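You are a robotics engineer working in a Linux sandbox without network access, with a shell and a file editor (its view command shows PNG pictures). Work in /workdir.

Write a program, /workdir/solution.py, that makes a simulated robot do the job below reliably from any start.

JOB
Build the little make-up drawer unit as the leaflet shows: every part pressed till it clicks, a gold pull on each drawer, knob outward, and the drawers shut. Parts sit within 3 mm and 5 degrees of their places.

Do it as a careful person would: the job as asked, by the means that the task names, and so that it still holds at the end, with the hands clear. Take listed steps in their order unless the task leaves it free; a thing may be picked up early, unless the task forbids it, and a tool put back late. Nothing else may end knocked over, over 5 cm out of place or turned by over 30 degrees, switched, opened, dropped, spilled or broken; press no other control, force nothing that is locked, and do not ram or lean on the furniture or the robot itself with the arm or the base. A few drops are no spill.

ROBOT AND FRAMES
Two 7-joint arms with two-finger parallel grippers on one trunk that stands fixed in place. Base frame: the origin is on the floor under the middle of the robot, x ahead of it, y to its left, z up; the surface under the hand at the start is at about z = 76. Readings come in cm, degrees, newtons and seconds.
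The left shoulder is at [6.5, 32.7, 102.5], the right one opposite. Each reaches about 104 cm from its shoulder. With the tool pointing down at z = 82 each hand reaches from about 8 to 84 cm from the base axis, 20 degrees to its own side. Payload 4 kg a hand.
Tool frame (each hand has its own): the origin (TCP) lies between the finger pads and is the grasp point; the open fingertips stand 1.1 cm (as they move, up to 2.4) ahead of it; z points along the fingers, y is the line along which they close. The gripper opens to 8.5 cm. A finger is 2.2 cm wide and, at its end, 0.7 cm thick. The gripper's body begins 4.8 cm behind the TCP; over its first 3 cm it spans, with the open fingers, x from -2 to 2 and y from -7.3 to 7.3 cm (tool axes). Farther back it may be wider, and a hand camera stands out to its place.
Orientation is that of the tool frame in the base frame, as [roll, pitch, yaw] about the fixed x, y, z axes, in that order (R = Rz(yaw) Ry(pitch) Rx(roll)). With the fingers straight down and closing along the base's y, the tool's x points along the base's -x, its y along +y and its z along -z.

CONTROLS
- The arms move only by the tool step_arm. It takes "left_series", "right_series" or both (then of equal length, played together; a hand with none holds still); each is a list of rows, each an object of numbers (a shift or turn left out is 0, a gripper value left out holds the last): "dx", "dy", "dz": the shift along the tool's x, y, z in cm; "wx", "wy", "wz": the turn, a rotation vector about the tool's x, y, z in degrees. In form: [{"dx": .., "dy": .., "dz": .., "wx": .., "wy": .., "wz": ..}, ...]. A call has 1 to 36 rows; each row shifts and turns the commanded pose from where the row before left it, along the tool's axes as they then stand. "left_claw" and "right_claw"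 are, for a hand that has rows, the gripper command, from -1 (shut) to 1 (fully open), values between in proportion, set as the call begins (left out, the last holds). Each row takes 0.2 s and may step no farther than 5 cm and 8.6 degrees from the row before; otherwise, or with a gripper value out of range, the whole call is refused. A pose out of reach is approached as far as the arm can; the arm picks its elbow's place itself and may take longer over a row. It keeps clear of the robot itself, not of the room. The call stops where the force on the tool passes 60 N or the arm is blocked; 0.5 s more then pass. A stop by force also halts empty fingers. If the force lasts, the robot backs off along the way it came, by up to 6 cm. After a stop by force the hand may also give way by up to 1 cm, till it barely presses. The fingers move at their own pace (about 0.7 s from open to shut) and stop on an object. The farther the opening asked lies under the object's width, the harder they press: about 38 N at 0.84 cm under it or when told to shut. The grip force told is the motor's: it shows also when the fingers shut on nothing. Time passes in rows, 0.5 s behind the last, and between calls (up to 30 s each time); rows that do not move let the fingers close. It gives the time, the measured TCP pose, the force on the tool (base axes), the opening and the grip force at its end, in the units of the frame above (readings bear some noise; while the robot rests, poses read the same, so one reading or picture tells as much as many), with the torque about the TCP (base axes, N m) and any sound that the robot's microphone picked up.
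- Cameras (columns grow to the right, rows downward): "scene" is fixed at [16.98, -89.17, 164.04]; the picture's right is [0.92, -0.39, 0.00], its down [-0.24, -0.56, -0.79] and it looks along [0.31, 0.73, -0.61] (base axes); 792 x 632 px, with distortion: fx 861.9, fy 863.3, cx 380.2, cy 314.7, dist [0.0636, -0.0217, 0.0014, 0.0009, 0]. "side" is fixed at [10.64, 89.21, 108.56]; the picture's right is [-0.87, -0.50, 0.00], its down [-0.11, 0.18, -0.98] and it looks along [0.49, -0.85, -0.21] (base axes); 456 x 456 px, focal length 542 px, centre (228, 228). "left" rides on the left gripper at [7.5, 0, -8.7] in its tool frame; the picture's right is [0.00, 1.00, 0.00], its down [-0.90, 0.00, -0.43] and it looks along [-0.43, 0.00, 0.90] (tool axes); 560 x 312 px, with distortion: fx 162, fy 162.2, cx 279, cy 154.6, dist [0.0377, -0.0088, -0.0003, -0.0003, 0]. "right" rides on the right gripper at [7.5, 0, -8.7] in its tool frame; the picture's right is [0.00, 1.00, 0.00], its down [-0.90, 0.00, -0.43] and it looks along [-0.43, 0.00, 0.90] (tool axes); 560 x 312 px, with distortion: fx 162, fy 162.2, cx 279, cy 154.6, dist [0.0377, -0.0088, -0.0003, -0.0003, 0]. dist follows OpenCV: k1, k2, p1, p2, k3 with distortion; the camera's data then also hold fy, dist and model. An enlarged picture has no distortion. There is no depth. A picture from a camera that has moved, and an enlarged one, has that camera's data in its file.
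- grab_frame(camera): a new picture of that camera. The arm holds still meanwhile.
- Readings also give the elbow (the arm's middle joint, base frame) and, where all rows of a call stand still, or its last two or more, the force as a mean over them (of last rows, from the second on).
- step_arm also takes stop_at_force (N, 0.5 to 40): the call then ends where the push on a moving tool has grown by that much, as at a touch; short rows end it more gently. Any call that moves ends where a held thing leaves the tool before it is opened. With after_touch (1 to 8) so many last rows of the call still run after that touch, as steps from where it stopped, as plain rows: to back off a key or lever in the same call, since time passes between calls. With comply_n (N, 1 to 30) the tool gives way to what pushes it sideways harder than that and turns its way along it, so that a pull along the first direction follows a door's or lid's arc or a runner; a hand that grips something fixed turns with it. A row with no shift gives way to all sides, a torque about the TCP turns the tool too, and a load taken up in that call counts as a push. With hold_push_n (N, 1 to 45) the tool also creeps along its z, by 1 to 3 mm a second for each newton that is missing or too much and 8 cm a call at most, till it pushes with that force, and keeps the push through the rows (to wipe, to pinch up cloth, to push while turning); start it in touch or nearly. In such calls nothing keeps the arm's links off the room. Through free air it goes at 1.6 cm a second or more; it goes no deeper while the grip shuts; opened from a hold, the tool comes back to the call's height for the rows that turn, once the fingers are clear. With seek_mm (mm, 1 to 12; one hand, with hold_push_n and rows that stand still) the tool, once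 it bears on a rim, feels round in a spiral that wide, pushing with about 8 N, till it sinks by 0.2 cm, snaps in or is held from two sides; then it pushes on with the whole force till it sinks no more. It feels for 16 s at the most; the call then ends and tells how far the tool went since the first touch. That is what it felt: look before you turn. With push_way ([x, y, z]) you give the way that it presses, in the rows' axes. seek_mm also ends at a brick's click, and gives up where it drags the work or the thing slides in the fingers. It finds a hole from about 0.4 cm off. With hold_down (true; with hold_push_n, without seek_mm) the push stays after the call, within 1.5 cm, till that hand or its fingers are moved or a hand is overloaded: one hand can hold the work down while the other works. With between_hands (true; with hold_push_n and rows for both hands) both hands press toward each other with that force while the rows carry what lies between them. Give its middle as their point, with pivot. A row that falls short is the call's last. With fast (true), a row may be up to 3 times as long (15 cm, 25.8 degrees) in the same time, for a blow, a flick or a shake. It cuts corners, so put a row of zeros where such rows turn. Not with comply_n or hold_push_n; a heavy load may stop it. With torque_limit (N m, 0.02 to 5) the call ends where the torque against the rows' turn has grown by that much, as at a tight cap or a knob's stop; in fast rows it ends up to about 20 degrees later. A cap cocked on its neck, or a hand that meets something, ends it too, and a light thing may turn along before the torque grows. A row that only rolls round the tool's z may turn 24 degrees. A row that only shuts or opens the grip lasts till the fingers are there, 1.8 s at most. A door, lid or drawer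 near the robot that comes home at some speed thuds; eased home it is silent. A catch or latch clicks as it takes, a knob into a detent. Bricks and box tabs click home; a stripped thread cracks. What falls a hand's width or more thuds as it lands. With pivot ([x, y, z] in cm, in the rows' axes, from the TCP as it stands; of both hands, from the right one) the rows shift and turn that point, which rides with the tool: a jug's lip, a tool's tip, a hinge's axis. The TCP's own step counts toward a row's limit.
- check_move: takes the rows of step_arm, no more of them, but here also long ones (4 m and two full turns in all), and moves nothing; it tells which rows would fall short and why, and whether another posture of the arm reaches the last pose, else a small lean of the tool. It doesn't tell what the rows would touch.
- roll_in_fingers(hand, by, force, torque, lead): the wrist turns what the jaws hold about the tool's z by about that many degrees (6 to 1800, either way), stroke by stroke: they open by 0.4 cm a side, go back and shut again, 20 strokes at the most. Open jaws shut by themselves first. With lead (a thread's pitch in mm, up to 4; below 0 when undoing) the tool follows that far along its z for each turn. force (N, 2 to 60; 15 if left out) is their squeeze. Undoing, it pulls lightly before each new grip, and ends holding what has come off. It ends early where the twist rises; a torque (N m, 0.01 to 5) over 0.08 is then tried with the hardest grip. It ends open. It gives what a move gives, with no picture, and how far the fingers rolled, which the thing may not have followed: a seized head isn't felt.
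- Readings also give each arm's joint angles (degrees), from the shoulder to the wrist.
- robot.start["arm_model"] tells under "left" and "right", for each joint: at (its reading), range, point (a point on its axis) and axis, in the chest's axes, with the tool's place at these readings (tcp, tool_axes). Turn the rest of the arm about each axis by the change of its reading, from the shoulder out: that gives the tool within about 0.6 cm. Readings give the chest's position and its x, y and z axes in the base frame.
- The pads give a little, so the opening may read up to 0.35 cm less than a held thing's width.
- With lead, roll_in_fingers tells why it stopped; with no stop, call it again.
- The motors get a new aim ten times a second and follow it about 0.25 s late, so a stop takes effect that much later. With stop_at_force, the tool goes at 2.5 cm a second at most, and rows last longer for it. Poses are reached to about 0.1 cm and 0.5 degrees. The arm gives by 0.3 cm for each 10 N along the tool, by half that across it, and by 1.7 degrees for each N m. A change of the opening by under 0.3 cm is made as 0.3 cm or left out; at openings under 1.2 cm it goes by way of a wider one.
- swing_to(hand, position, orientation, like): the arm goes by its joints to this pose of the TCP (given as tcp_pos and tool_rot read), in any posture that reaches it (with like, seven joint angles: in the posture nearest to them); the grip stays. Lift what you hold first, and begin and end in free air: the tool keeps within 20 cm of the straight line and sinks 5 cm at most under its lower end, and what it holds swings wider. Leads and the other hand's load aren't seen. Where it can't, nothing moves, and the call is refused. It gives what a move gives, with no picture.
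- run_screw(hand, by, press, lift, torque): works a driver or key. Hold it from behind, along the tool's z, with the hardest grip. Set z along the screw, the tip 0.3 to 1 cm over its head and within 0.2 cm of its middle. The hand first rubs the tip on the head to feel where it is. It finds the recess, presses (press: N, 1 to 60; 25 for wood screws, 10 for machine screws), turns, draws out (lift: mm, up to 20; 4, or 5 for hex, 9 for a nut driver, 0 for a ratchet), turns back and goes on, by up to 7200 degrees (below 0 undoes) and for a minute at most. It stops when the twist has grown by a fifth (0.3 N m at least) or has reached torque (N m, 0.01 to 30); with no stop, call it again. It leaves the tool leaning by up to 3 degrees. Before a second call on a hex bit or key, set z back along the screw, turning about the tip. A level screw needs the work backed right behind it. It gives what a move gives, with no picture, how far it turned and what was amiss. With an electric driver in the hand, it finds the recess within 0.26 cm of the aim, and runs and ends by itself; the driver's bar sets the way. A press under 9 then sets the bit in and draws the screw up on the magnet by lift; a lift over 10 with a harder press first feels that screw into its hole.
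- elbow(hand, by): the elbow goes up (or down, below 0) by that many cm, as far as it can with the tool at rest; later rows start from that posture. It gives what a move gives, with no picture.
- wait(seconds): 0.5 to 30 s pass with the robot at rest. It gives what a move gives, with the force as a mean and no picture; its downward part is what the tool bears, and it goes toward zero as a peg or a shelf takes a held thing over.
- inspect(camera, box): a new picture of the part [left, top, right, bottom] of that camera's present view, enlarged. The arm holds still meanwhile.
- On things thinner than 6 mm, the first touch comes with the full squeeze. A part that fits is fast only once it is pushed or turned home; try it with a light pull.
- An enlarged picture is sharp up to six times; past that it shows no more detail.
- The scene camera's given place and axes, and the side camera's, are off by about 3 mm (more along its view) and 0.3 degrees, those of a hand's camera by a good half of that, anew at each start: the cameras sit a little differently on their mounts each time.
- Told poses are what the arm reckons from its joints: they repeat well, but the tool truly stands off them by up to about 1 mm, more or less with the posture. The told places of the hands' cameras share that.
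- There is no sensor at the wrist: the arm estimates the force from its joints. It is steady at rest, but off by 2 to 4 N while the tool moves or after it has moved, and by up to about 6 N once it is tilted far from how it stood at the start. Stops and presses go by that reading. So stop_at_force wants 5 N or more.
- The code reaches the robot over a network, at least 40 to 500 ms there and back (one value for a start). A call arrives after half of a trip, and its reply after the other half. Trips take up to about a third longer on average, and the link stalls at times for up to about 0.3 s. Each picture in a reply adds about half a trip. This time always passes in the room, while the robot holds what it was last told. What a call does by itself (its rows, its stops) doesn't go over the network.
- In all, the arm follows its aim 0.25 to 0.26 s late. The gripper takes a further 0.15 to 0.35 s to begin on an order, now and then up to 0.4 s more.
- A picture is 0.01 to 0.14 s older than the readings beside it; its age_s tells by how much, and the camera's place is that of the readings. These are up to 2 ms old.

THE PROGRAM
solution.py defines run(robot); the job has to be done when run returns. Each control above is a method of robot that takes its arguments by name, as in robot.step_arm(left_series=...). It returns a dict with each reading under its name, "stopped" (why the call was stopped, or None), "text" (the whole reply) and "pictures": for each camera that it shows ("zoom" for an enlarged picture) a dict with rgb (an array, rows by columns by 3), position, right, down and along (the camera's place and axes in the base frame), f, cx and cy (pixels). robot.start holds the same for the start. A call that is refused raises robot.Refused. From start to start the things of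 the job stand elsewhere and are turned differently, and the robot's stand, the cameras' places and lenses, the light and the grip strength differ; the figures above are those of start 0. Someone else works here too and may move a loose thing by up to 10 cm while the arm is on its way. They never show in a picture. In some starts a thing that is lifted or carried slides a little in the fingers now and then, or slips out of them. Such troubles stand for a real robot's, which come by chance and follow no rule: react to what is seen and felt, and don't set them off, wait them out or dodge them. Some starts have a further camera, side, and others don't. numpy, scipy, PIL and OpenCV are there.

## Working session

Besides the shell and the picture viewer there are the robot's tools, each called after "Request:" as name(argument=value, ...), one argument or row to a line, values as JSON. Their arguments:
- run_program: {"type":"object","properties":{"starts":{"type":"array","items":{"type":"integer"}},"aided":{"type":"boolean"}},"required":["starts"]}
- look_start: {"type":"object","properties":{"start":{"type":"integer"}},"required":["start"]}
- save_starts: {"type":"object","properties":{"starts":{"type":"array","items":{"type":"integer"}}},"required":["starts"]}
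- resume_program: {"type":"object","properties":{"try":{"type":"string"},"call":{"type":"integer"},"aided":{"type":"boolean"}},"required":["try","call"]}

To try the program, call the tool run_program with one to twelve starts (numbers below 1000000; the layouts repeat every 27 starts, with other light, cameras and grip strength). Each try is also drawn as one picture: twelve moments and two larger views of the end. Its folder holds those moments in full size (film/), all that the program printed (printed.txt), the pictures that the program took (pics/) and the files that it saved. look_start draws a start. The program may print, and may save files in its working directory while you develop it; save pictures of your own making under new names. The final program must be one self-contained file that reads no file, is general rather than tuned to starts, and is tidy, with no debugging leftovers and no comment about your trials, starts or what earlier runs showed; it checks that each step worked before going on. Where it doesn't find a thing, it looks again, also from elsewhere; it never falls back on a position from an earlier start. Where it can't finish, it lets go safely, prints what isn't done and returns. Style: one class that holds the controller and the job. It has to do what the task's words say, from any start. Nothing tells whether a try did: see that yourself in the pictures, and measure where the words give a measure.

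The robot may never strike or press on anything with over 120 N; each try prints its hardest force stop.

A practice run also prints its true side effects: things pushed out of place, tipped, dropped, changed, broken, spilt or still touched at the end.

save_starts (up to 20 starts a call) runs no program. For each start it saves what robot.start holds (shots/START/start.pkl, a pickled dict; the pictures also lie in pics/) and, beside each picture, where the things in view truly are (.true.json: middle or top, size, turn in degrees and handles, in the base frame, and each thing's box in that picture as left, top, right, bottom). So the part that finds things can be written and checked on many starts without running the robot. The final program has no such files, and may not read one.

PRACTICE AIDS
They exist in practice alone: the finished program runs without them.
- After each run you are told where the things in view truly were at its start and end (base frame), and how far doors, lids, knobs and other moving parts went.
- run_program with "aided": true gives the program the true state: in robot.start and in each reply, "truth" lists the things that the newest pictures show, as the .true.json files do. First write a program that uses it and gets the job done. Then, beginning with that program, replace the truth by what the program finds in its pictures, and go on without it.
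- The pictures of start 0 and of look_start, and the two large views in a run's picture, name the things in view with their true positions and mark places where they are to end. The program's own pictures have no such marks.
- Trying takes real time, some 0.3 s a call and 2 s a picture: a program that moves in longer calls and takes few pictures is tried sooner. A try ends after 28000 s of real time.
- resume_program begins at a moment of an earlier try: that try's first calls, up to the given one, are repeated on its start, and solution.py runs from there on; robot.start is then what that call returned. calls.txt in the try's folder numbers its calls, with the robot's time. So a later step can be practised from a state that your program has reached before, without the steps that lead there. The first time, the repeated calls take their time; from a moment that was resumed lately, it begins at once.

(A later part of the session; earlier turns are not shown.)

```bash
cd /workdir && ls && wc -l src/*.py dev/*.py && ls runs | tail -20 && for s in 1 3 11 12 16 17; do echo "== $s"; grep -E '^(cal|board|examined|lost|POSE|cpu|RuntimeError)' runs/014_start$s/log.txt | cut -c1-220; done
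```

```text
__pycache__
dev
pics
runs
shots
solution.py
src
start0
view
  308 src/a_geom.py
  152 src/b_vision.py
   95 src/c_find.py
  763 src/d_ctrl.py
  101 dev/base.py
   25 dev/e1.py
   69 dev/e2.py
   23 dev/e3.py
   14 dev/e4.py
    5 dev/e5.py
    5 dev/e6.py
   20 dev/lay.py
   48 dev/mock.py
   29 dev/rec.py
   40 dev/shapefit.py
   16 dev/show.py
   14 dev/t1.py
   25 dev/t2.py
    7 dev/t3.py
   12 dev/t4.py
   25 dev/t5.py
   58 dev/tools.py
 1854 total
010_start2
010_start21
010_start9
011_start19
012_start0
012_start21
012_start27
012_start36
012_start48
012_start9
013_start0
013_start21
013_start4
013_start9
014_start1
014_start11
014_start12
014_start16
014_start17
014_start3
== 1
cal left [ 0.08 -0.19 -0.01] 0.9418114
cal right [ 0.12 -0.12  0.06] 0.8873189
board [61.35  3.   76.79 -0.   -0.    0.23] 0.5276273
examined plinth [67.6   3.   76.79  0.    0.    0.  ] [67.44  2.95 76.75 -0.06  0.18 -0.01] 0.88435376 [0.61]
examined drawer 3 [53.    8.8  76.79  0.    0.   87.  ] [52.87  8.81 76.7  -0.42  0.29 87.09] 0.85732013 [0.71]
examined drawer 2 [67.6  20.4  76.79  0.    0.    0.  ] [67.69 20.43 76.73 -0.23  1.08 -0.07] 0.858838 [0.75]
examined drawer 1 [68.8  39.   76.79  0.    0.    0.  ] [68.98 39.23 76.73 -0.5   0.91  0.59] 0.8969113 [0.78]
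examined tray [ 57.2  -15.6   76.79   0.     0.   -15.  ] [ 57.19 -15.59  76.8   -0.87  -0.57 164.35] 0.69550246 [0.57]
examined pull 3 [48.6  19.6  77.59  0.    0.    0.  ] [ 48.04  19.71  77.29   8.59 -24.1  -39.26] 0.75040835 [0.49, 0.43, 0.39, 0.38]
examined pull 2 [51.6  34.4  77.59  0.    0.    0.  ] [ 51.62  34.47  77.59   0.67   1.27 -46.34] 0.79506654 [0.59, 0.57, 0.53, 0.41]
examined pull 1 [58.   37.8  77.59  0.    0.    0.  ] [ 57.97  37.83  77.59   1.91   2.36 150.51] 0.6695144 [0.54, 0.49, 0.47, 0.44]
cpu 17.74
POSE board [61.35  3.   76.79 -0.   -0.    0.23]
POSE table [61.35  3.   75.89 -0.   -0.    0.23]
POSE leaflet [74.5   3.05 75.89 -0.06 28.    0.23]
POSE side 1 [ 67.67 -27.37  76.79  -0.    -0.     0.23]
POSE side 2 [ 67.7  -32.87  76.79  -0.    -0.     0.23]
POSE back [ 69.23 -16.47  76.79  -0.    -0.     0.23]
POSE divider [ 55.29 -30.53  76.79  -0.    -0.     0.23]
POSE rack side 1 [ 67.67 -27.37  76.79  -0.    -0.     0.23]
POSE rack side 2 [ 67.7  -32.87  76.79  -0.    -0.     0.23]
POSE rack back [ 69.23 -16.47  76.79  -0.     0.    90.23]
POSE rack divider [ 55.29 -30.53  76.79  -0.    -0.     0.23]
POSE plinth [67.44  2.95 76.75 -0.06  0.18 -0.01]
POSE drawer 3 [52.87  8.81 76.7  -0.42  0.29 87.09]
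POSE drawer 2 [67.69 20.43 76.73 -0.23  1.08 -0.07]
POSE drawer 1 [68.98 39.23 76.73 -0.5   0.91  0.59]
POSE tray [ 57.19 -15.59  76.8   -0.87  -0.57 164.35]
POSE pull 3 [ 48.04  19.71  77.29   8.59 -24.1  -39.26]
POSE pull 2 [ 51.62  34.47  77.59   0.67   1.27 -46.34]
POSE pull 1 [ 57.97  37.83  77.59   1.91   2.36 150.51]
== 3
cal left [ 0.24 -0.07 -0.15] 0.92933035
cal right [-0.18 -0.04  0.22] 0.9497449
board [66.46 -7.08 76.72 -0.    0.   -0.19] 0.61888283
examined plinth [72.6  -7.2  76.72  0.    0.    0.  ] [72.65 -7.04 76.81 -0.05  0.17  0.16] 0.8281193 [0.62]
examined drawer 3 [72.8  10.4  76.72  0.    0.    0.  ] [72.93 10.3  76.57 -2.67  0.4   0.  ] 0.6801408 [0.65]
examined drawer 2 [ 59.4   15.    76.72   0.     0.   -69.  ] [ 59.48  15.01  76.78  -0.17   0.4  111.51] 0.85151845 [0.74]
examined drawer 1 [73.4  33.2  76.72  0.    0.   24.  ] [73.4  33.05 76.79 -7.56  2.47 23.07] 0.80718035 [0.7]
examined tray [ 62.6  -25.4   76.72   0.     0.    75.  ] [  62.71  -25.57   76.76   -0.11   -0.53 -106.88] 0.76046705 [0.56]
examined pull 3 [53.6  -2.4  77.52  0.    0.    0.  ] [ 53.44  -2.18  77.38  11.66 -30.44 -44.46] 0.6865503 [0.43, 0.4, 0.4, 0.39]
examined pull 2 [64.6   3.   77.52  0.    0.    0.  ] [ 64.5    3.14  77.77   1.37   1.61 138.53] 0.80872244 [0.59, 0.59, 0.49, 0.4]
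examined pull 1 [62.6  30.4  77.52  0.    0.    0.  ] [ 62.78  30.71  77.64  -1.06   0.43 -23.41] 0.7276615 [0.52, 0.51, 0.5]
cpu 17.39
POSE board [66.46 -7.08 76.72 -0.    0.   -0.19]
POSE table [66.46 -7.08 75.82 -0.    0.   -0.19]
POSE leaflet [79.61 -7.12 75.82  0.05 28.   -0.18]
POSE side 1 [ 72.56 -37.5   76.72  -0.     0.    -0.19]
POSE side 2 [ 72.54 -43.    76.72  -0.     0.    -0.19]
POSE back [ 74.19 -26.6   76.72  -0.     0.    -0.19]
POSE divider [ 60.15 -40.56  76.72  -0.     0.    -0.19]
POSE rack side 1 [ 72.56 -37.5   76.72  -0.     0.    -0.19]
POSE rack side 2 [ 72.54 -43.    76.72  -0.     0.    -0.19]
POSE rack back [ 74.19 -26.6   76.72  -0.     0.    89.81]
POSE rack divider [ 60.15 -40.56  76.72  -0.     0.    -0.19]
POSE plinth [72.65 -7.04 76.81 -0.05  0.17  0.16]
POSE drawer 3 [72.93 10.3  76.57 -2.67  0.4   0.  ]
POSE drawer 2 [ 59.48  15.01  76.78  -0.17   0.4  111.51]
POSE drawer 1 [73.4  33.05 76.79 -7.56  2.47 23.07]
POSE tray [  62.71  -25.57   76.76   -0.11   -0.53 -106.88]
POSE pull 3 [ 53.44  -2.18  77.38  11.66 -30.44 -44.46]
POSE pull 2 [ 64.5    3.14  77.77   1.37   1.61 138.53]
POSE pull 1 [ 62.78  30.71  77.64  -1.06   0.43 -23.41]
== 11
cal left [0.03 0.04 0.16] 0.94963616
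cal right [0.   0.04 0.32] 0.8379364
board [61.56 -1.9  76.88 -0.   -0.    0.04] 0.6116684
examined plinth [67.6  -2.   76.88  0.    0.    0.  ] [67.62 -1.93 76.88  0.03 -0.03  0.29] 0.80840325 [0.6]
examined drawer 3 [52.   18.2  76.88  0.    0.   -3.  ] [ 51.86  18.24  76.89   0.11   0.05 176.27] 0.80769664 [0.72]
examined drawer 2 [58.2  31.6  76.88  0.    0.   12.  ] [  58.26   31.73   76.84   -0.78   -0.08 -168.94] 0.7281452 [0.65]
examined drawer 1 [67.8  15.6  76.88  0.    0.    0.  ] [67.82 15.54 76.85 -0.07  0.88  0.26] 0.7736358 [0.62]
examined tray [ 59.   -20.8   76.88   0.     0.    -3.  ] [ 58.96 -20.81  76.73   0.31  -0.27  -3.91] 0.5911757 [0.51]
examined tray [ 61.6  -49.8   76.88   0.     0.   -12.  ] [ 62.1  -49.26  76.42   2.57  -4.78 -12.11] 0.1660569 [0.16]
examined tray [ 53.8  -49.2   76.88   0.     0.     0.  ] [ 52.72 -49.92  76.71  -1.34   4.71  -0.13] 0.2640614 [0.2]
examined tray [ 71.8  -50.    76.88   0.     0.    -9.  ] [ 72.67 -50.8   76.82   7.13  -5.95 167.31] 0.12923661 [0.09]
examined pull 3 [48.4  -2.4  77.68  0.    0.    0.  ] [ 47.87  -2.25  77.13 -29.95 -21.65  69.58] 0.7398916 [0.39, 0.38, 0.34, 0.3]
examined pull 2 [50.2  27.8  77.68  0.    0.    0.  ] [50.09 27.88 77.76 -1.88 -1.55 82.49] 0.7017412 [0.61, 0.57, 0.51, 0.45, 0.42]
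examined pull 1 [67.   39.   77.68  0.    0.    0.  ] [67.39 39.67 77.21 89.1  15.74 16.97] 0.72771883 [0.49, 0.46, 0.41, 0.38]
examined tray [ 59.   -20.8   76.88   0.     0.    -3.  ] [ 58.96 -20.78  76.78   0.25  -0.32  -3.83] 0.7163129 [0.62]
cpu 27.3
POSE board [61.56 -1.9  76.88 -0.   -0.    0.04]
POSE table [61.56 -1.9  75.98 -0.   -0.    0.04]
POSE leaflet [74.71 -1.89 75.98 -0.01 28.    0.04]
POSE side 1 [ 67.78 -32.3   76.88  -0.    -0.     0.04]
POSE side 2 [ 67.79 -37.8   76.88  -0.    -0.     0.04]
POSE back [ 69.38 -21.4   76.88  -0.    -0.     0.04]
POSE divider [ 55.39 -35.41  76.88  -0.    -0.     0.04]
POSE rack side 1 [ 67.78 -32.3   76.88  -0.    -0.     0.04]
POSE rack side 2 [ 67.79 -37.8   76.88  -0.    -0.     0.04]
POSE rack back [ 69.38 -21.4   76.88  -0.    -0.    90.04]
POSE rack divider [ 55.39 -35.41  76.88  -0.    -0.     0.04]
POSE plinth [67.62 -1.93 76.88  0.03 -0.03  0.29]
POSE drawer 3 [ 51.86  18.24  76.89   0.11   0.05 176.27]
POSE drawer 2 [  58.26   31.73   76.84   -0.78   -0.08 -168.94]
POSE drawer 1 [67.82 15.54 76.85 -0.07  0.88  0.26]
POSE pull 3 [ 47.87  -2.25  77.13 -29.95 -21.65  69.58]
POSE pull 2 [50.09 27.88 77.76 -1.88 -1.55 82.49]
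POSE pull 1 [67.39 39.67 77.21 89.1  15.74 16.97]
POSE tray [ 58.96 -20.78  76.78   0.25  -0.32  -3.83]
== 12
cal left [-0.15  0.06  0.02] 0.94038934
cal right [ 0.05 -0.08  0.09] 0.93118954
board [61.67  8.2  76.81  0.   -0.    0.32] 0.546553
examined plinth [67.6   8.2  76.81  0.    0.    0.  ] [67.69  8.11 76.78  0.37 -0.31  0.03] 0.8858654 [0.62]
examined drawer 3 [67.8  25.6  76.81  0.    0.    0.  ] [67.91 25.63 76.77  0.23  0.69 -0.01] 0.8741462 [0.78]
examined drawer 2 [53.6  15.2  76.81  0.    0.   87.  ] [ 53.58  15.15  76.76   0.57   0.19 -92.54] 0.81103486 [0.72]
examined drawer 1 [68.8  42.8  76.81  0.    0.    3.  ] [  68.95   42.93   76.78    0.52    0.35 -176.48] 0.8105337 [0.76]
examined tray [ 55.4  -15.8   76.81   0.     0.    -6.  ] [ 55.36 -15.79  76.79   0.26  -0.09  -4.89] 0.73152816 [0.55]
examined pull 3 [58.6  36.6  77.61  0.    0.    0.  ] [  58.69   36.57   77.63   -0.15   -1.   -116.51] 0.7982326 [0.71, 0.66, 0.5, 0.45]
examined pull 2 [49.6  38.6  77.61  0.    0.    0.  ] [49.49 38.52 77.65 -0.75 -1.08 70.67] 0.7537096 [0.54, 0.49, 0.44, 0.35]
examined pull 1 [47.   29.2  77.61  0.    0.    0.  ] [ 47.15  29.29  77.16  75.23 -62.77 -60.66] 0.67185163 [0.52, 0.48, 0.41, 0.4]
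cpu 17.37
POSE board [61.67  8.2  76.81  0.   -0.    0.32]
POSE table [61.67  8.2  75.91  0.   -0.    0.32]
POSE leaflet [74.82  8.27 75.91 -0.08 28.    0.31]
POSE side 1 [ 68.04 -22.16  76.81   0.    -0.     0.32]
POSE side 2 [ 68.07 -27.66  76.81   0.    -0.     0.32]
POSE back [ 69.58 -11.26  76.81   0.    -0.     0.32]
POSE divider [ 55.66 -25.33  76.81   0.    -0.     0.32]
POSE rack side 1 [ 68.04 -22.16  76.81   0.    -0.     0.32]
POSE rack side 2 [ 68.07 -27.66  76.81   0.    -0.     0.32]
POSE rack back [ 69.58 -11.26  76.81   0.    -0.    90.32]
POSE rack divider [ 55.66 -25.33  76.81   0.    -0.     0.32]
POSE plinth [67.69  8.11 76.78  0.37 -0.31  0.03]
POSE drawer 3 [67.91 25.63 76.77  0.23  0.69 -0.01]
POSE drawer 2 [ 53.58  15.15  76.76   0.57   0.19 -92.54]
POSE drawer 1 [  68.95   42.93   76.78    0.52    0.35 -176.48]
POSE tray [ 55.36 -15.79  76.79   0.26  -0.09  -4.89]
POSE pull 3 [  58.69   36.57   77.63   -0.15   -1.   -116.51]
POSE pull 2 [49.49 38.52 77.65 -0.75 -1.08 70.67]
POSE pull 1 [ 47.15  29.29  77.16  75.23 -62.77 -60.66]
== 16
cal left [ 0.1   0.21 -0.  ] 0.9613347
cal right [-0.18  0.16  0.36] 0.8768142
board [ 61.33 -11.87  76.77  -0.    -0.    -0.08] 0.6751647
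examined plinth [ 67.4  -12.    76.77   0.     0.     0.  ] [ 67.44 -11.92  76.73  -0.08   0.09   0.07] 0.8758865 [0.58]
examined drawer 3 [67.6   5.6  76.77  0.    0.    0.  ] [67.68  5.57 76.72  0.    1.07  0.02] 0.87233174 [0.74]
examined drawer 2 [52.8   0.4  76.77  0.    0.   81.  ] [ 52.78   0.51  76.7    0.21   0.06 -98.26] 0.82535875 [0.75]
examined drawer 1 [ 66.2   22.    76.77   0.     0.   -48.  ] [ 66.38  21.95  76.73  -0.01   0.11 133.07] 0.81466377 [0.73]
examined tray [ 53.6  -14.6   76.77   0.     0.   -90.  ] [ 53.47 -14.52  76.77   0.06  -0.26 -88.76] 0.7035525 [0.44]
examined pull 3 [56.8  10.8  77.57  0.    0.    0.  ] [ 56.52  11.35  77.52  -0.38  -2.21 103.  ] 0.7761487 [0.58, 0.49, 0.46, 0.45, 0.42]
examined pull 2 [51.8  25.   77.57  0.    0.    0.  ] [51.83 25.15 77.61 -0.26 -0.54 70.23] 0.76264703 [0.5, 0.49, 0.48, 0.42]
examined pull 1 [46.8  14.4  77.57  0.    0.    0.  ] [46.88 14.38 76.89  0.56 90.16 -0.41] 0.73500323 [0.72, 0.59, 0.58, 0.54]
cpu 15.57
POSE board [ 61.33 -11.87  76.77  -0.    -0.    -0.08]
POSE table [ 61.33 -11.87  75.87  -0.    -0.    -0.08]
POSE leaflet [ 74.48 -11.89  75.87   0.02  28.    -0.08]
POSE side 1 [ 67.49 -42.28  76.77  -0.    -0.    -0.08]
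POSE side 2 [ 67.48 -47.78  76.77  -0.    -0.    -0.08]
POSE back [ 69.1  -31.38  76.77  -0.    -0.    -0.08]
POSE divider [ 55.08 -45.36  76.77  -0.    -0.    -0.08]
POSE rack side 1 [ 67.49 -42.28  76.77  -0.    -0.    -0.08]
POSE rack side 2 [ 67.48 -47.78  76.77  -0.    -0.    -0.08]
POSE rack back [ 69.1  -31.38  76.77  -0.     0.    89.92]
POSE rack divider [ 55.08 -45.36  76.77  -0.    -0.    -0.08]
POSE plinth [ 67.44 -11.92  76.73  -0.08   0.09   0.07]
POSE drawer 3 [67.68  5.57 76.72  0.    1.07  0.02]
POSE drawer 2 [ 52.78   0.51  76.7    0.21   0.06 -98.26]
POSE drawer 1 [ 66.38  21.95  76.73  -0.01   0.11 133.07]
POSE tray [ 53.47 -14.52  76.77   0.06  -0.26 -88.76]
POSE pull 3 [ 56.52  11.35  77.52  -0.38  -2.21 103.  ]
POSE pull 2 [51.83 25.15 77.61 -0.26 -0.54 70.23]
POSE pull 1 [46.88 14.38 76.89  0.56 90.16 -0.41]
== 17
cal left [-0.    0.06  0.  ] 0.9264269
cal right [-0.03 -0.1   0.15] 0.8880212
board [ 61.57 -11.85  76.89   0.    -0.     0.13] 0.6512495
examined plinth [ 67.6  -12.    76.89   0.     0.     0.  ] [ 67.72 -11.94  76.78   0.21  -0.08   0.05] 0.8221423 [0.64]
examined drawer 3 [ 55.6  -13.2   76.89   0.     0.     6.  ] [ 55.49 -13.15  76.73   0.08   0.62   7.57] 0.7927841 [0.71]
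examined drawer 2 [62.    2.6  76.89  0.    0.   78.  ] [62.16  2.64 76.7  -0.44 -0.13 76.91] 0.82371134 [0.73]
examined drawer 1 [ 67.8   24.2   76.89   0.     0.   -69.  ] [ 68.05  24.25  76.73   0.04  -0.2  111.6 ] 0.8052468 [0.72]
examined tray [ 59.4  -28.8   76.89   0.     0.    87.  ] [ 59.43 -29.09  76.67   0.42  -0.52 -94.54] 0.70276546 [0.6]
examined pull 3 [49.8  28.4  77.69  0.    0.    0.  ] [ 49.39  28.57  77.25 -15.71  43.28 134.21] 0.6224355 [0.4, 0.37, 0.34, 0.33, 0.32]
examined pull 3 [54.8  26.2  77.69  0.    0.    0.  ] [ 54.83  26.45  77.59   1.32   1.42 -53.49] 0.6368384 [0.46, 0.44, 0.44, 0.43]
examined pull 3 [68.   14.8  77.69  0.    0.    0.  ] [ 68.1   14.93  77.52  -0.83  -0.79 -48.31] 0.68233764 [0.52, 0.51, 0.5, 0.45]
examined pull 2 [53.   -2.6  77.69  0.    0.    0.  ] [ 53.25  -2.3   77.67  -0.56   0.32 -17.58] 0.09410126 [0.08, 0.06, 0.06, 0.05]
examined pull 2 [53.6   2.4  77.69  0.    0.    0.  ] [  54.23    2.07   77.96 -102.49   39.34  103.46] 0.111589864 [0.1, 0.1, 0.1, 0.1, 0.09]
examined pull 2 [54.2  14.8  77.69  0.    0.    0.  ] [ 53.97  14.75  77.96 -16.7   88.88  16.81] 0.021600097 [0.02, 0.02, 0.02, 0.02, 0.02]
examined pull 2 [49.8  28.2  77.69  0.    0.    0.  ] [ 49.39  28.58  77.29 -16.45  43.26 134.36] 0.6347264 [0.45, 0.35, 0.35, 0.27]
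examined pull 2 [54.8  26.4  77.69  0.    0.    0.  ] [ 54.81  26.49  77.56   1.32   0.82 -51.96] 0.66031796 [0.57, 0.51, 0.49, 0.45]
examined pull 1 [53.6   2.6  77.69  0.    0.    0.  ] [ 53.97   2.51  78.01  65.15 -70.61  62.94] 0.10998415 [0.1, 0.09, 0.08, 0.08, 0.07]
examined pull 1 [54.2  12.4  77.69  0.    0.    0.  ] [54.05 12.55 77.68 -0.09  0.21 83.54] 0.02503694 [0.02, 0.02, 0.02, 0.01]
examined pull 1 [53.2  -2.6  77.69  0.    0.    0.  ] [ 53.51  -2.41  77.67   0.21   0.6  -19.83] 0.06311332 [0.05, 0.05, 0.04, 0.04, 0.03]
examined pull 1 [49.8  28.2  77.69  0.    0.    0.  ] [ 49.39  28.62  77.38 -16.82  39.48 134.74] 0.6179938 [0.4, 0.39, 0.39, 0.39, 0.38]
examined pull 1 [53.4   1.8  77.69  0.    0.    0.  ] [ 54.15   1.52  77.7   -0.74  -0.43 -16.44] 0.15898892 [0.14, 0.12, 0.11, 0.1]
examined pull 1 [53.2  -3.2  77.69  0.    0.    0.  ] [53.43 -2.65 77.67 -1.66  0.21  0.8 ] 0.075035654 [0.06, 0.04, 0.03, 0.03]
examined pull 1 [54.6  20.8  77.69  0.    0.    0.  ] [ 54.34  20.77  77.69  -0.55   0.11 140.04] 0.032359853 [0.03, 0.03, 0.03, 0.02, 0.02]
RuntimeError: a pull is not to be found
```

```bash
cd /workdir && cat src/a_geom.py src/b_vision.py
```

```text
"""Builds the make-up drawer unit: panels, pulls, drawers, top tray and divider.

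Lengths are in cm, angles in degrees, poses are 4 x 4 matrices in the base frame. The frame of a part has
x toward its back, y to its left and z up.
"""
import itertools
from functools import partial
from types import SimpleNamespace as Record

import cv2
import numpy as np
from scipy import ndimage
from scipy.spatial.transform import Rotation


# ---------------------------------------------------------------- poses

def shift(x=0.0, y=0.0, z=0.0):
    pose = np.eye(4)
    pose[:3, 3] = x, y, z
    return pose


def turn(x=0.0, y=0.0, z=0.0):
    """The turn by a rotation vector."""
    pose = np.eye(4)
    pose[:3, :3] = cv2.Rodrigues(np.radians([x, y, z], dtype=float))[0]
    return pose


def inverse(pose):
    return np.linalg.inv(pose)


def place_of(pose):
    return pose[:3, 3]


def rotvec_of(pose):
    return Rotation.from_matrix(pose[:3, :3]).as_rotvec(degrees=True)


def yaw_of(pose):
    return np.degrees(np.arctan2(pose[1, 0] - pose[0, 1], pose[0, 0] + pose[1, 1]))


def tilt_of(pose):
    return np.degrees(np.arccos(np.clip(pose[2, 2], -1, 1)))


def level(pose):
    return shift(*place_of(pose)) @ turn(z=yaw_of(pose))


def carry(pose, points):
    return np.asarray(points, float) @ pose[:3, :3].T + pose[:3, 3]


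def gap_between(a, b):
    """The distance and the angle between two poses."""
    return np.linalg.norm(place_of(a) - place_of(b)), np.linalg.norm(rotvec_of(inverse(a) @ b))


def unit(v):
    return v / np.maximum(np.linalg.norm(v, axis=-1, keepdims=True), 1e-9)


def wrap(angle):
    return (angle + 180) % 360 - 180


DOWN = turn(y=180)
HALF_TURN = turn(z=180)


# ---------------------------------------------------------------- the kit

def mirrored(box):
    """A box (x0, x1, y0, y1, z0, z1) and its mirror image in y."""
    x0, x1, y0, y1, z0, z1 = box
    return [box, (x0, x1, -y1, -y0, z0, z1)]


def corners_of(boxes):
    return np.array([c for box in boxes for c in itertools.product(*np.reshape(box, (3, 2)))])


def clearance(boxes, pose, other_boxes, other_pose):
    """How far two sets of boxes are apart at least; negative where they overlap."""
    first, second = pose[:3, :3].T, other_pose[:3, :3].T
    crossed = np.cross(first[:, None], second).reshape(9, 3)
    axes = np.vstack([first, second, unit(crossed[np.linalg.norm(crossed, axis=1) > 0.02])])
    (middles, radii), (other_middles, other_radii) = (
        (carry(p, b.mean(-1)) @ axes.T, (b[..., 1] - b[..., 0]) @ np.abs(axes @ p[:3, :3]).T / 2)
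        for b, p in ((boxes, pose), (other_boxes, other_pose)))
    return (np.abs(middles[:, None] - other_middles) - radii[:, None] - other_radii).max(-1).min()


def room(movers, things):
    """The least clearance between two lists of boxes with their poses."""
    return min((clearance(*mover, *thing) for mover in movers for thing in things), default=np.inf)


def solid(boxes, density=5, bevel=0.02):
    """A union of boxes, with points along its edges and the normals of the two faces that meet there."""
    boxes = np.reshape(boxes, (-1, 3, 2)).astype(float)
    cuts = [np.unique(boxes[:, axis].round(4)) for axis in range(3)]
    middles = np.stack(np.meshgrid(*((c[1:] + c[:-1]) / 2 for c in cuts), indexing='ij'), -1)[..., None, :]
    filled = np.pad(((middles > boxes[..., 0]) & (middles < boxes[..., 1])).all(-1).any(-1), 1)
    rows = []
    for along in range(3):
        a, b = (along + 1) % 3, (along + 2) % 3
        cells = filled.transpose(a, b, along)
        for i, j in itertools.product(range(len(cuts[a])), range(len(cuts[b]))):
            start = 0
            for kind, run in itertools.groupby(map(tuple, cells[i:i + 2, j:j + 2, 1:-1].reshape(4, -1).T)):
                end = start + len(list(run))
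                low, high, start = cuts[along][start], cuts[along][end], end
                if sum(kind) not in (1, 3):
                    continue
                convex = sum(kind) == 1
                signs = (1 if convex else -1) * (1 - 2 * np.array(divmod(kind.index(convex), 2)))
                for t in np.linspace(low, high, int(density * np.sqrt(high - low)) + 3)[1:-1]:
                    axes = np.eye(3)[[a, b, along]]
                    rows.append((np.array([cuts[a][i], cuts[b][j], t]) @ axes, axes[2],
                                 signs[0] * axes[0], signs[1] * axes[1], convex))
    points, tangents, first, second, convex = map(np.array, zip(*rows))
    bounds = np.stack([boxes[..., 0].min(0), boxes[..., 1].max(0)], 1)
    return Record(boxes=boxes, bounds=bounds, corners=corners_of([bounds]), points=points, tangents=tangents,
                  normals=(first, second), convex=convex, bevel=bevel * convex)


def joined(shapes, poses):
    """One shape made of several that are turned by right angles at most."""
    boxes = np.vstack([np.sort(carry(p, s.boxes.transpose(0, 2, 1)).transpose(0, 2, 1)) for s, p in zip(shapes, poses)])
    tangents, first, second = (np.vstack([v @ p[:3, :3].T for v, p in zip(vectors, poses)])
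                               for vectors in zip(*((s.tangents, *s.normals) for s in shapes)))
    return Record(boxes=boxes, points=np.vstack([carry(p, s.points) for s, p in zip(shapes, poses)]), tangents=tangents,
                  normals=(first, second), convex=np.concatenate([s.convex for s in shapes]),
                  bevel=np.concatenate([s.bevel for s in shapes]))


SHAPES = {
    'plinth': solid([(-5.6, 5.6, -7, 7, 0, 0.6), (-5.6, 4.25, -5.45, 5.45, 0.6, 1.6), (-5.6, -5.15, -7, 7, 0.6, 1.6),
                     (3.95, 4.25, -7, 7, 0.6, 1.6), (4.85, 5.6, -7, 7, 0.6, 1.6),
                     *mirrored((-5.6, 5.6, 6.05, 7, 0.6, 1.6))], bevel=0),
    'side': solid([(-4.5, 4.5, -0.25, 0.25, 0, 12.2), (-4.5, 4.5, -0.64, 0.64, 4.27, 4.45),
                   (-4.5, 4.5, -0.64, 0.64, 7.77, 7.97)]),
    'back': solid([(-0.25, 0.25, -6, 6, 0, 12.2)]),
    'drawer': solid([(-4.7, 4.7, -5.4, 5.4, 0, 0.3), (4.4, 4.7, -5.4, 5.4, 0, 3), (-4.7, -4.4, -5.4, 5.4, 0, 1.4),
                     *mirrored((-4.7, -4.4, 0.65, 5.4, 0, 3)), *mirrored((-4.7, 4.7, 5.1, 5.4, 0, 3))]),
    'pull': solid([(-1.075, 0.425, -1.2, 1.2, -0.8, 0.8), (0.425, 0.825, -0.6, 0.6, -0.8, 0.8),
                   (0.825, 1.075, -1.0, 1.0, -0.8, 0.8)], density=7, bevel=0.05),
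    'tray': solid([(-5.6, 5.6, -7, 7, 0, 1.3), (-5.6, -5.2, -7, 7, 0, 3.2), (5.2, 5.6, -7, 7, 0, 5.2),
                   *mirrored((-5.6, 5.6, 6.6, 7, 0, 3.2)), *mirrored((-5.2, -4.6, 0.2, 0.5, 0, 3.2)),
                   *mirrored((4.6, 5.2, 0.2, 0.5, 0, 3.2))]),
    'divider': solid([(-5.15, 5.15, -0.15, 0.15, 0, 3.4)]),
    'rack': solid([(-3.2, 3.2, -1.1, 1.1, 0, 1.6)]),
    'board': solid([(-12.5, 12.5, -40, 40, -0.9, 0)]),
    'table': solid([(-60, 60, -90, 90, -5, 0)], density=0),
    'leaflet': solid([(0, 5, -22, 22, 0, 31)], density=0),
}


def kind_of(name):
    return name.split()[0]


def shape_of(name):
    return SHAPES[kind_of(name)]


# ---------------------------------------------------------------- the hand and the arm

CAMERA_MOUNT = np.array([7.5, 0.0, -8.7])
CAMERA_AXES = np.array([[0, 1, 0], [-0.9029, 0, -0.4299], [-0.4299, 0, 0.9029]])
SHOULDERS = {'left': np.array([6.0, 33.0, 102.5]), 'right': np.array([6.0, -33.0, 102.5])}
SIDES = {'left': 1, 'right': -1}
OTHER_HAND = {'left': 'right', 'right': 'left'}
UPPER_ARM, FOREARM, WRIST_TO_TCP, MAX_STRETCH = 42.1, 31.4, 30.95, 72.8
FULL_OPENING = 8.5


def fingertip(opening):
    """How far the fingertips stand ahead of the TCP."""
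    return 2.4 - 5.715 + np.sqrt(5.715 ** 2 - (opening / 2 - 0.6) ** 2)


def pad_boxes(opening):
    half, tip = opening / 2, fingertip(opening)
    return mirrored((-1.1, 1.1, half, half + 0.7, tip - 3.75, tip))


def finger_boxes(opening):
    half, tip = opening / 2, fingertip(opening)
    return pad_boxes(opening) + mirrored((-0.8, 0.8, half + 0.7, half + 1.35, tip - 4.2, tip - 0.65))


def body_boxes(opening):
    half, tip = opening / 2, fingertip(opening)
    return [*mirrored((-1.8, 1.8, half, half + 3.3, tip - 6.2, tip - 3.9)),
            (-2, 2, -6.3 - opening / 8, 6.3 + opening / 8, -9, -4.8), (-3.8, 3.8, -4, 4, -30, -10),
            (-5.4, -2.7, -2.2, 2.2, -12, -8.2), (6.3, 10, -1.4, 1.4, -12.3, -8.2), (3, 7.5, -4.7, 4.7, -17.5, -14.5)]


def hand_boxes(opening):
    return np.reshape(finger_boxes(opening) + body_boxes(opening), (-1, 3, 2))


def hand_room(tool, width, play, things):
    """The room round the hand as it comes in to a grasp with that much play on either side."""
    coming = [(hand_boxes(width + 2 * play), tool @ shift(z=-back)) for back in (0, 2, 4)]
    return room([*coming, (hand_boxes(width + 0.6), tool)], things)


def pad_outline():
    """The straight edges of the wide open pads, whose ends are rounded."""
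    tip = fingertip(FULL_OPENING) - 0.25
    pads = solid(mirrored((-1.1, 1.1, 4.25, 4.93, tip - 3.5, tip)), density=15, bevel=0)
    (x, _, z), (_, across, lengthwise) = pads.points.T, np.abs(pads.tangents.T) > 0.5
    keep = lengthwise & (z < tip - 0.5) & (z > tip - 2.5) | across & (z > tip - 1) & (x > 0)
    return Record(boxes=pads.boxes, points=pads.points[keep], tangents=pads.tangents[keep],
                  normals=[n[keep] for n in pads.normals], convex=pads.convex[keep], bevel=pads.bevel[keep])


def posture(hand, tool):
    """With the elbow up and a little outward: how far the arm is stretched, and the bend and twist of its wrist."""
    axis = tool[:3, 2]
    arm = place_of(tool) - WRIST_TO_TCP * axis - SHOULDERS[hand]
    stretch = np.linalg.norm(arm)
    length, ahead = min(stretch, UPPER_ARM + FOREARM), unit(arm)
    outward = SIDES[hand] * unit(np.array([-ahead[1], ahead[0], 0]))
    up = unit(np.array([0, 0, 1]) - ahead[2] * ahead)
    part = (length ** 2 + FOREARM ** 2 - UPPER_ARM ** 2) / (2 * length)
    forearm = unit(part * ahead - np.sqrt(max(FOREARM ** 2 - part ** 2, 0)) * (0.94 * up + 0.34 * outward))
    x, y, z = forearm @ tool[:3, :3]
    return stretch, np.degrees(np.arccos(np.clip(z, -1, 1))), np.degrees(np.arctan2(y, x))


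def lean_and_heading(tool):
    """A tool's orientation as the lean of its axis from straight down (a rotation vector) and a turn about it."""
    axis = tool[:3, 2]
    lean = unit(np.array([axis[1], -axis[0], 0])) * np.degrees(np.arccos(np.clip(-axis[2], -1, 1)))
    return lean, yaw_of(turn(*-lean) @ tool @ DOWN)


def effort(hand, tool):
    """How awkward a pose is for an arm; infinite where it cannot take it."""
    if tool[2, 2] > -0.45:
        return np.inf
    stretch, bend, twist = posture(hand, tool)
    if not (32 < stretch < MAX_STRETCH and 15 < bend < 112 and abs(twist) < 150):
        return np.inf
    strains = [(stretch - 65) / 4, (abs(twist) - 110) / 25, (bend - 95) / 12, (35 - bend) / 12]
    return np.sum(np.maximum(strains, 0) ** 2) + 2 * (1 + tool[2, 2])


def within_reach(hand, tool):
    """The pose, drawn in toward the shoulder as far as need be."""
    arm = place_of(tool) - WRIST_TO_TCP * tool[:3, 2] - SHOULDERS[hand]
    excess = np.linalg.norm(arm[:2]) - np.sqrt(max(MAX_STRETCH ** 2 - arm[2] ** 2, 0))
    return shift(*-max(excess, 0) * unit(arm[:2])) @ tool


# ---------------------------------------------------------------- grasps

def pinches(frame, width, leans, room, cost=0.0):
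    """Grasps on a wall whose upper edge runs along the frame's x, with room for the fingertips below that edge."""
    grasps = []
    for lean, flip in itertools.product(leans, (0, 180)):
        sag = np.cos(np.radians(lean)) + 1.1 * abs(np.sin(np.radians(lean)))
        pose = frame @ shift(z=-min(1.0, room - sag)) @ turn(y=lean) @ turn(z=flip) @ DOWN
        grasps.append(Record(pose=pose @ shift(z=1 - fingertip(width)), width=width, cost=cost + (lean / 40) ** 2))
    return grasps


def wall_grasps(walls, offsets, width, room, leans=(0, -15, 15, -30, 30, -45, 45)):
    """Grasps along walls given as (x, y, z, yaw) of the middle of their upper edges."""
    return [grasp for *place, yaw in walls for offset in offsets for grasp in
            pinches(shift(*place) @ turn(z=yaw) @ shift(offset), width, leans, room, (offset / 4) ** 2)]


def pull_grasps():
    """Grasps on a pull from all sides, across any of its three pairs of faces."""
    pairs = [(shift(-0.85), 2.4, 0.5), (shift(-0.3), 2.4, 0.6), (turn(z=90), 2.15, 0.0), (turn(x=90), 1.6, 0.5)]
    return [Record(pose=frame @ turn(y=angle) @ turn(z=flip) @ DOWN @ shift(z=depth - fingertip(width)), width=width,
                   cost=cost + 2 * (0.55 - depth))
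            for frame, width, cost in pairs for angle in range(0, 360, 15) for flip in (0, 180)
            for depth in (0.55, 0.25, -0.05)]


GRASPS = {
    'side': wall_grasps([(0, 0, 12.2, 0)], (0, -1.5, 1.5), 0.5, 3),
    'back': wall_grasps([(0, 0, 12.2, 90)], (0, -1, 1, -2, 2), 0.5, 2.2, range(-60, 61, 10)),
    'divider': wall_grasps([(0, 0, 3.4, 0)], (0, -2, 2), 0.3, 1.6),
    'drawer': wall_grasps([(0, 5.25, 3, 0), (0, -5.25, 3, 0), (4.55, 0, 3, 90), (-4.55, 0, 3, 90)],
                          (0, -2.6, 2.6), 0.3, 2.2),
    'tray': wall_grasps([(0, 6.8, 3.2, 0), (0, -6.8, 3.2, 0)], (0, -2.5, 2.5), 0.4, 1.65)
    + wall_grasps([(5.4, 0, 5.2, 90)], (0, -3, 3), 0.4, 1.8),
    'pull': pull_grasps(),
}
KNOB_GRASPS = [Record(pose=shift(-6.3, 0, 2.45) @ turn(y=-lean) @ HALF_TURN @ DOWN @ shift(z=0.6 - fingertip(2.4)), width=2.4,
                      cost=((lean - 45) / 20) ** 2) for lean in (35, 45, 55)]

TRAY_POKES = [Record(pose=shift(0, 0, 2.3) @ turn(z=heading) @ turn(y=-lean) @ HALF_TURN @ DOWN @ shift(z=-fingertip(0)),
                     width=0.0, cost=(lean / 30) ** 2) for heading in (-40, 0, 40) for lean in (0, 10, 20, 30)]
DRAWER_POKES = [Record(pose=shift(-8.3, 0, 2.2) @ turn(y=-lean) @ HALF_TURN @ DOWN @ shift(-1.1, 0, -fingertip(0)),
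                       width=0.0, cost=((lean - 45) / 20) ** 2) for lean in (35, 45, 55)]

# ---------------------------------------------------------------- pictures

def view_of(picture, offset=0.0):
    """An enlarged picture, with its camera's place corrected by offset."""
    rgb = picture['rgb']
    red, green, blue = np.log(rgb.astype(np.float32) + 18).transpose(2, 0, 1)
    tones = np.dstack([(red + green + blue) / 3, 1.2 * (red - green), 0.9 * ((red + green) / 2 - blue)])
    return Record(rgb=rgb, tones=cv2.GaussianBlur(tones, (0, 0), 0.6), eye=np.array(picture['position']) + offset,
                  axes=np.array([picture['right'], picture['down'], picture['along']]), f=picture['f'],
                  centre=np.array([picture['cx'], picture['cy']]), size=np.array(rgb.shape[1::-1]), blockers=[])


def moved(view, change):
    return Record(**{**vars(view), 'eye': carry(change, view.eye), 'axes': view.axes @ change[:3, :3].T})


def project(view, points):
    local = (points - view.eye) @ view.axes.T
    return view.f * local[..., :2] / np.maximum(local[..., 2:], 0.1) + view.centre


def rays_of(view, pixels):
    flat = (np.asarray(pixels, float) - view.centre) / view.f
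    return np.concatenate([flat, np.ones_like(flat[..., :1])], -1) @ view.axes


def at_height(view, pixels, z):
    rays = rays_of(view, pixels)
    return view.eye + rays * (z - view.eye[2]) / np.minimum(rays[..., 2:], -1e-3)


def hidden(points, eye, boxes, pose):
    """Which points the boxes hide from the eye."""
    start = carry(inverse(pose), points)
    way = carry(inverse(pose), eye) - start
    way[np.abs(way) < 1e-9] = 1e-9
    hits = (boxes[None] - start[:, None, :, None]) / way[:, None, :, None]
    enter, leave = hits.min(-1).max(-1), hits.max(-1).min(-1)
    return ((enter < leave) & (leave > 0) & (enter < 1)).any(1)


def seen_edges(view, shape, pose, others=()):
    """The points on a part's rounded edges that a view shows, with their pixels and their normals in the picture."""
    points = carry(pose, shape.points)
    first, second, tangents = (v @ pose[:3, :3].T for v in (*shape.normals, shape.tangents))
    to_eye = unit(view.eye - points)
    pixels = project(view, points)
    facing = np.sum(first * to_eye, 1), np.sum(second * to_eye, 1)
    keep = np.where(shape.convex, np.maximum(*facing), np.minimum(*facing)) > 0
    keep &= ((pixels > 3) & (pixels < view.size - 4)).all(1) & (np.abs(np.sum(tangents * to_eye, 1)) < 0.99)
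    for boxes, where in [(shape.boxes, pose), *view.blockers, *others]:
        if keep.any():
            keep[keep] = ~hidden((points + 0.01 * (first + second))[keep], view.eye, boxes, where)
    across = unit(np.cross(tangents, to_eye))
    across *= np.sign(np.sum(across * (first + second), 1))[:, None]
    bulge = np.where((np.minimum(*facing) < 0)[:, None], across, unit(first + second))
    points = (points + shape.bevel[:, None] * (bulge - first - second))[keep]
    pixels = project(view, points)
    along = unit(project(view, points + 0.01 * tangents[keep]) - pixels)
    return points, pixels, along[:, ::-1] * (1, -1)


def edge_profiles(view, pixels, normals, reach):
    """Along each normal: how strong an edge lies at each whole pixel (0 to 1), and its exact offset."""
    offsets = np.arange(-reach - 3, reach + 4)
    sideways = np.linspace(-3, 3, 5)
    grid = (pixels[:, None, None] + normals[:, None, None] * offsets[:, None]
            + (normals[:, ::-1] * (1, -1))[:, None, None] * sideways[:, None, None]).astype(np.float32)
    grid = grid.reshape(-1, len(offsets), 2)
    strips = cv2.remap(view.tones, grid, None, cv2.INTER_LINEAR, borderMode=cv2.BORDER_REPLICATE)
    strips = strips.reshape(len(pixels), len(sideways), len(offsets), 3)
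    slope = np.linalg.norm(ndimage.gaussian_filter1d(strips.mean(1), 0.7, axis=1, order=1), axis=-1)
    askew = np.linalg.norm(strips[:, 3:].mean(1) - strips[:, :2].mean(1), axis=-1) / 4.5
    before, here, after = slope[:, 2:-4], slope[:, 3:-3], slope[:, 4:-2]
    contrast = np.maximum(here - 1.5 * askew[:, 3:-3] - 0.003, 0) * ((here >= before) & (here > after))
    bend = np.minimum(before - 2 * here + after, -1e-9)
    return contrast / (contrast + 0.02), offsets[3:-3] + np.clip(0.5 * (before - after) / bend, -0.5, 0.5)


def measure_edges(views, shape, pose, pivot, spread, others):
    """Edge profiles about the outline of a part, and how its motion in the pivot's frame shifts that outline."""
    found = []
    for view in views:
        points, pixels, normals = seen_edges(view, shape, pose, others)
        if len(points):
            axes = pivot[:3, :3].T[:, None]
            moves = np.concatenate([axes + 0 * points, np.radians(np.cross(axes, points - place_of(pivot)))])
            slopes = np.sum((project(view, points + 0.01 * moves) - pixels) * normals, -1).T / 0.01
            found.append((view, pixels, normals, slopes, view.f / np.linalg.norm(points - view.eye, axis=1)))
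    if sum(len(f[1]) for f in found) < 12:
        return None
    slopes, scale = (np.concatenate([f[k] for f in found]) for k in (3, 4))
    sway = np.linalg.norm(slopes * spread, axis=1)
    reach = int(np.clip(2.5 * np.percentile(sway, 90) + 5, 6, 120))
    strength, offsets = map(np.vstack, zip(*(edge_profiles(*f[:3], reach) for f in found)))
    return Record(slopes=slopes, strength=strength, offsets=offsets, reach=reach, scale=scale, sway=np.median(sway))


def search_motion(edges, spread, tries):
    """Motions within spread that bring the outline onto edges in the picture, best first, and their scores."""
    draw = np.random.default_rng(0)
    some = draw.permutation(len(edges.slopes))[:220]
    slopes, rows = edges.slopes[some].T, np.arange(len(some))
    motions = draw.uniform(-2, 2, (tries, 6)) * spread
    motions[0] = 0
    for width, kept in ((0.25, 60), (0.12, 20), (0.06, 8)):
        blur = max(1.0, width * edges.sway)
        taps = np.arange(-int(2.5 * blur), int(2.5 * blur) + 1)
        table = np.exp(ndimage.grey_dilation(np.log(edges.strength[some] + 1e-3),
                                             structure=-0.5 * (taps[None] / blur) ** 2))
        columns = np.clip(np.rint(motions @ slopes).astype(int) + edges.reach, 0, 2 * edges.reach)
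        scores = table[rows, columns].mean(1) - 0.002 * np.sum((motions / np.maximum(spread, 1e-9)) ** 2, 1)
        order = np.argsort(-scores)[:kept]
        best = motions[order]
        motions = np.vstack([best, np.repeat(best, tries // (2 * kept), 0)])
        motions[kept:] += draw.normal(0, width, (len(motions) - kept, 6)) * spread
    return best, scores[order]


def polish_motion(edges, motion, gone, spread, widths):
    """Least squares on the nearest edges; gone is the motion made before. Also gives the share of outline found."""
    rows = np.arange(len(edges.slopes))
    prior = np.diag(1 / np.maximum(spread, 1e-4) ** 2)
    for width in widths:
        misses = edges.offsets - (edges.slopes @ motion)[:, None]
        likely = edges.strength * np.exp(-0.5 * (misses / width) ** 2)
        pick = likely.argmax(1)
        weights = likely[rows, pick] / (0.06 * edges.scale + 1) ** 2
        normal = (edges.slopes.T * weights) @ edges.slopes + prior
        motion = motion + np.linalg.solve(normal, (edges.slopes.T * weights) @ misses[rows, pick]
                                          - prior @ (gone + motion))
    near = np.abs(misses) < np.maximum(1.0, 0.04 * edges.scale)[:, None]
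    return motion, np.minimum((edges.strength * near).max(1) / 0.4, 1).mean()


def fit(views, shape, pose, spread, pivot=None, others=(), tries=2000):
    """Fits a part to pictures. It may shift along and turn about the pivot's axes (its own, if none is given) by
    about twice the six numbers in spread. Gives the pose and the share of its outline that the pictures bear out."""
    spread = np.array(spread, float)
    hinge = np.eye(4) if pivot is None else inverse(pose) @ pivot
    gone, share = np.zeros(6), 0.0
    for stage, (span, widths) in enumerate(((1.0, (3, 2, 1.5)), (0.25, (2, 1.5, 1)), (0.0, (1.5, 1, 1, 0.8, 0.8)))):
        edges = measure_edges(views, shape, pose, pose @ hinge, span * spread, others)
        if edges is None:
            return pose, 0.0
        starts = search_motion(edges, span * spread, tries >> stage)[0][:3] if span and tries else [np.zeros(6)]
        motion, share = max((polish_motion(edges, m, gone, spread, widths) for m in starts), key=lambda m: m[1])
        pose = pose @ hinge @ shift(*motion[:3]) @ turn(*motion[3:]) @ inverse(hinge)
        gone += motion
    return pose, share
```

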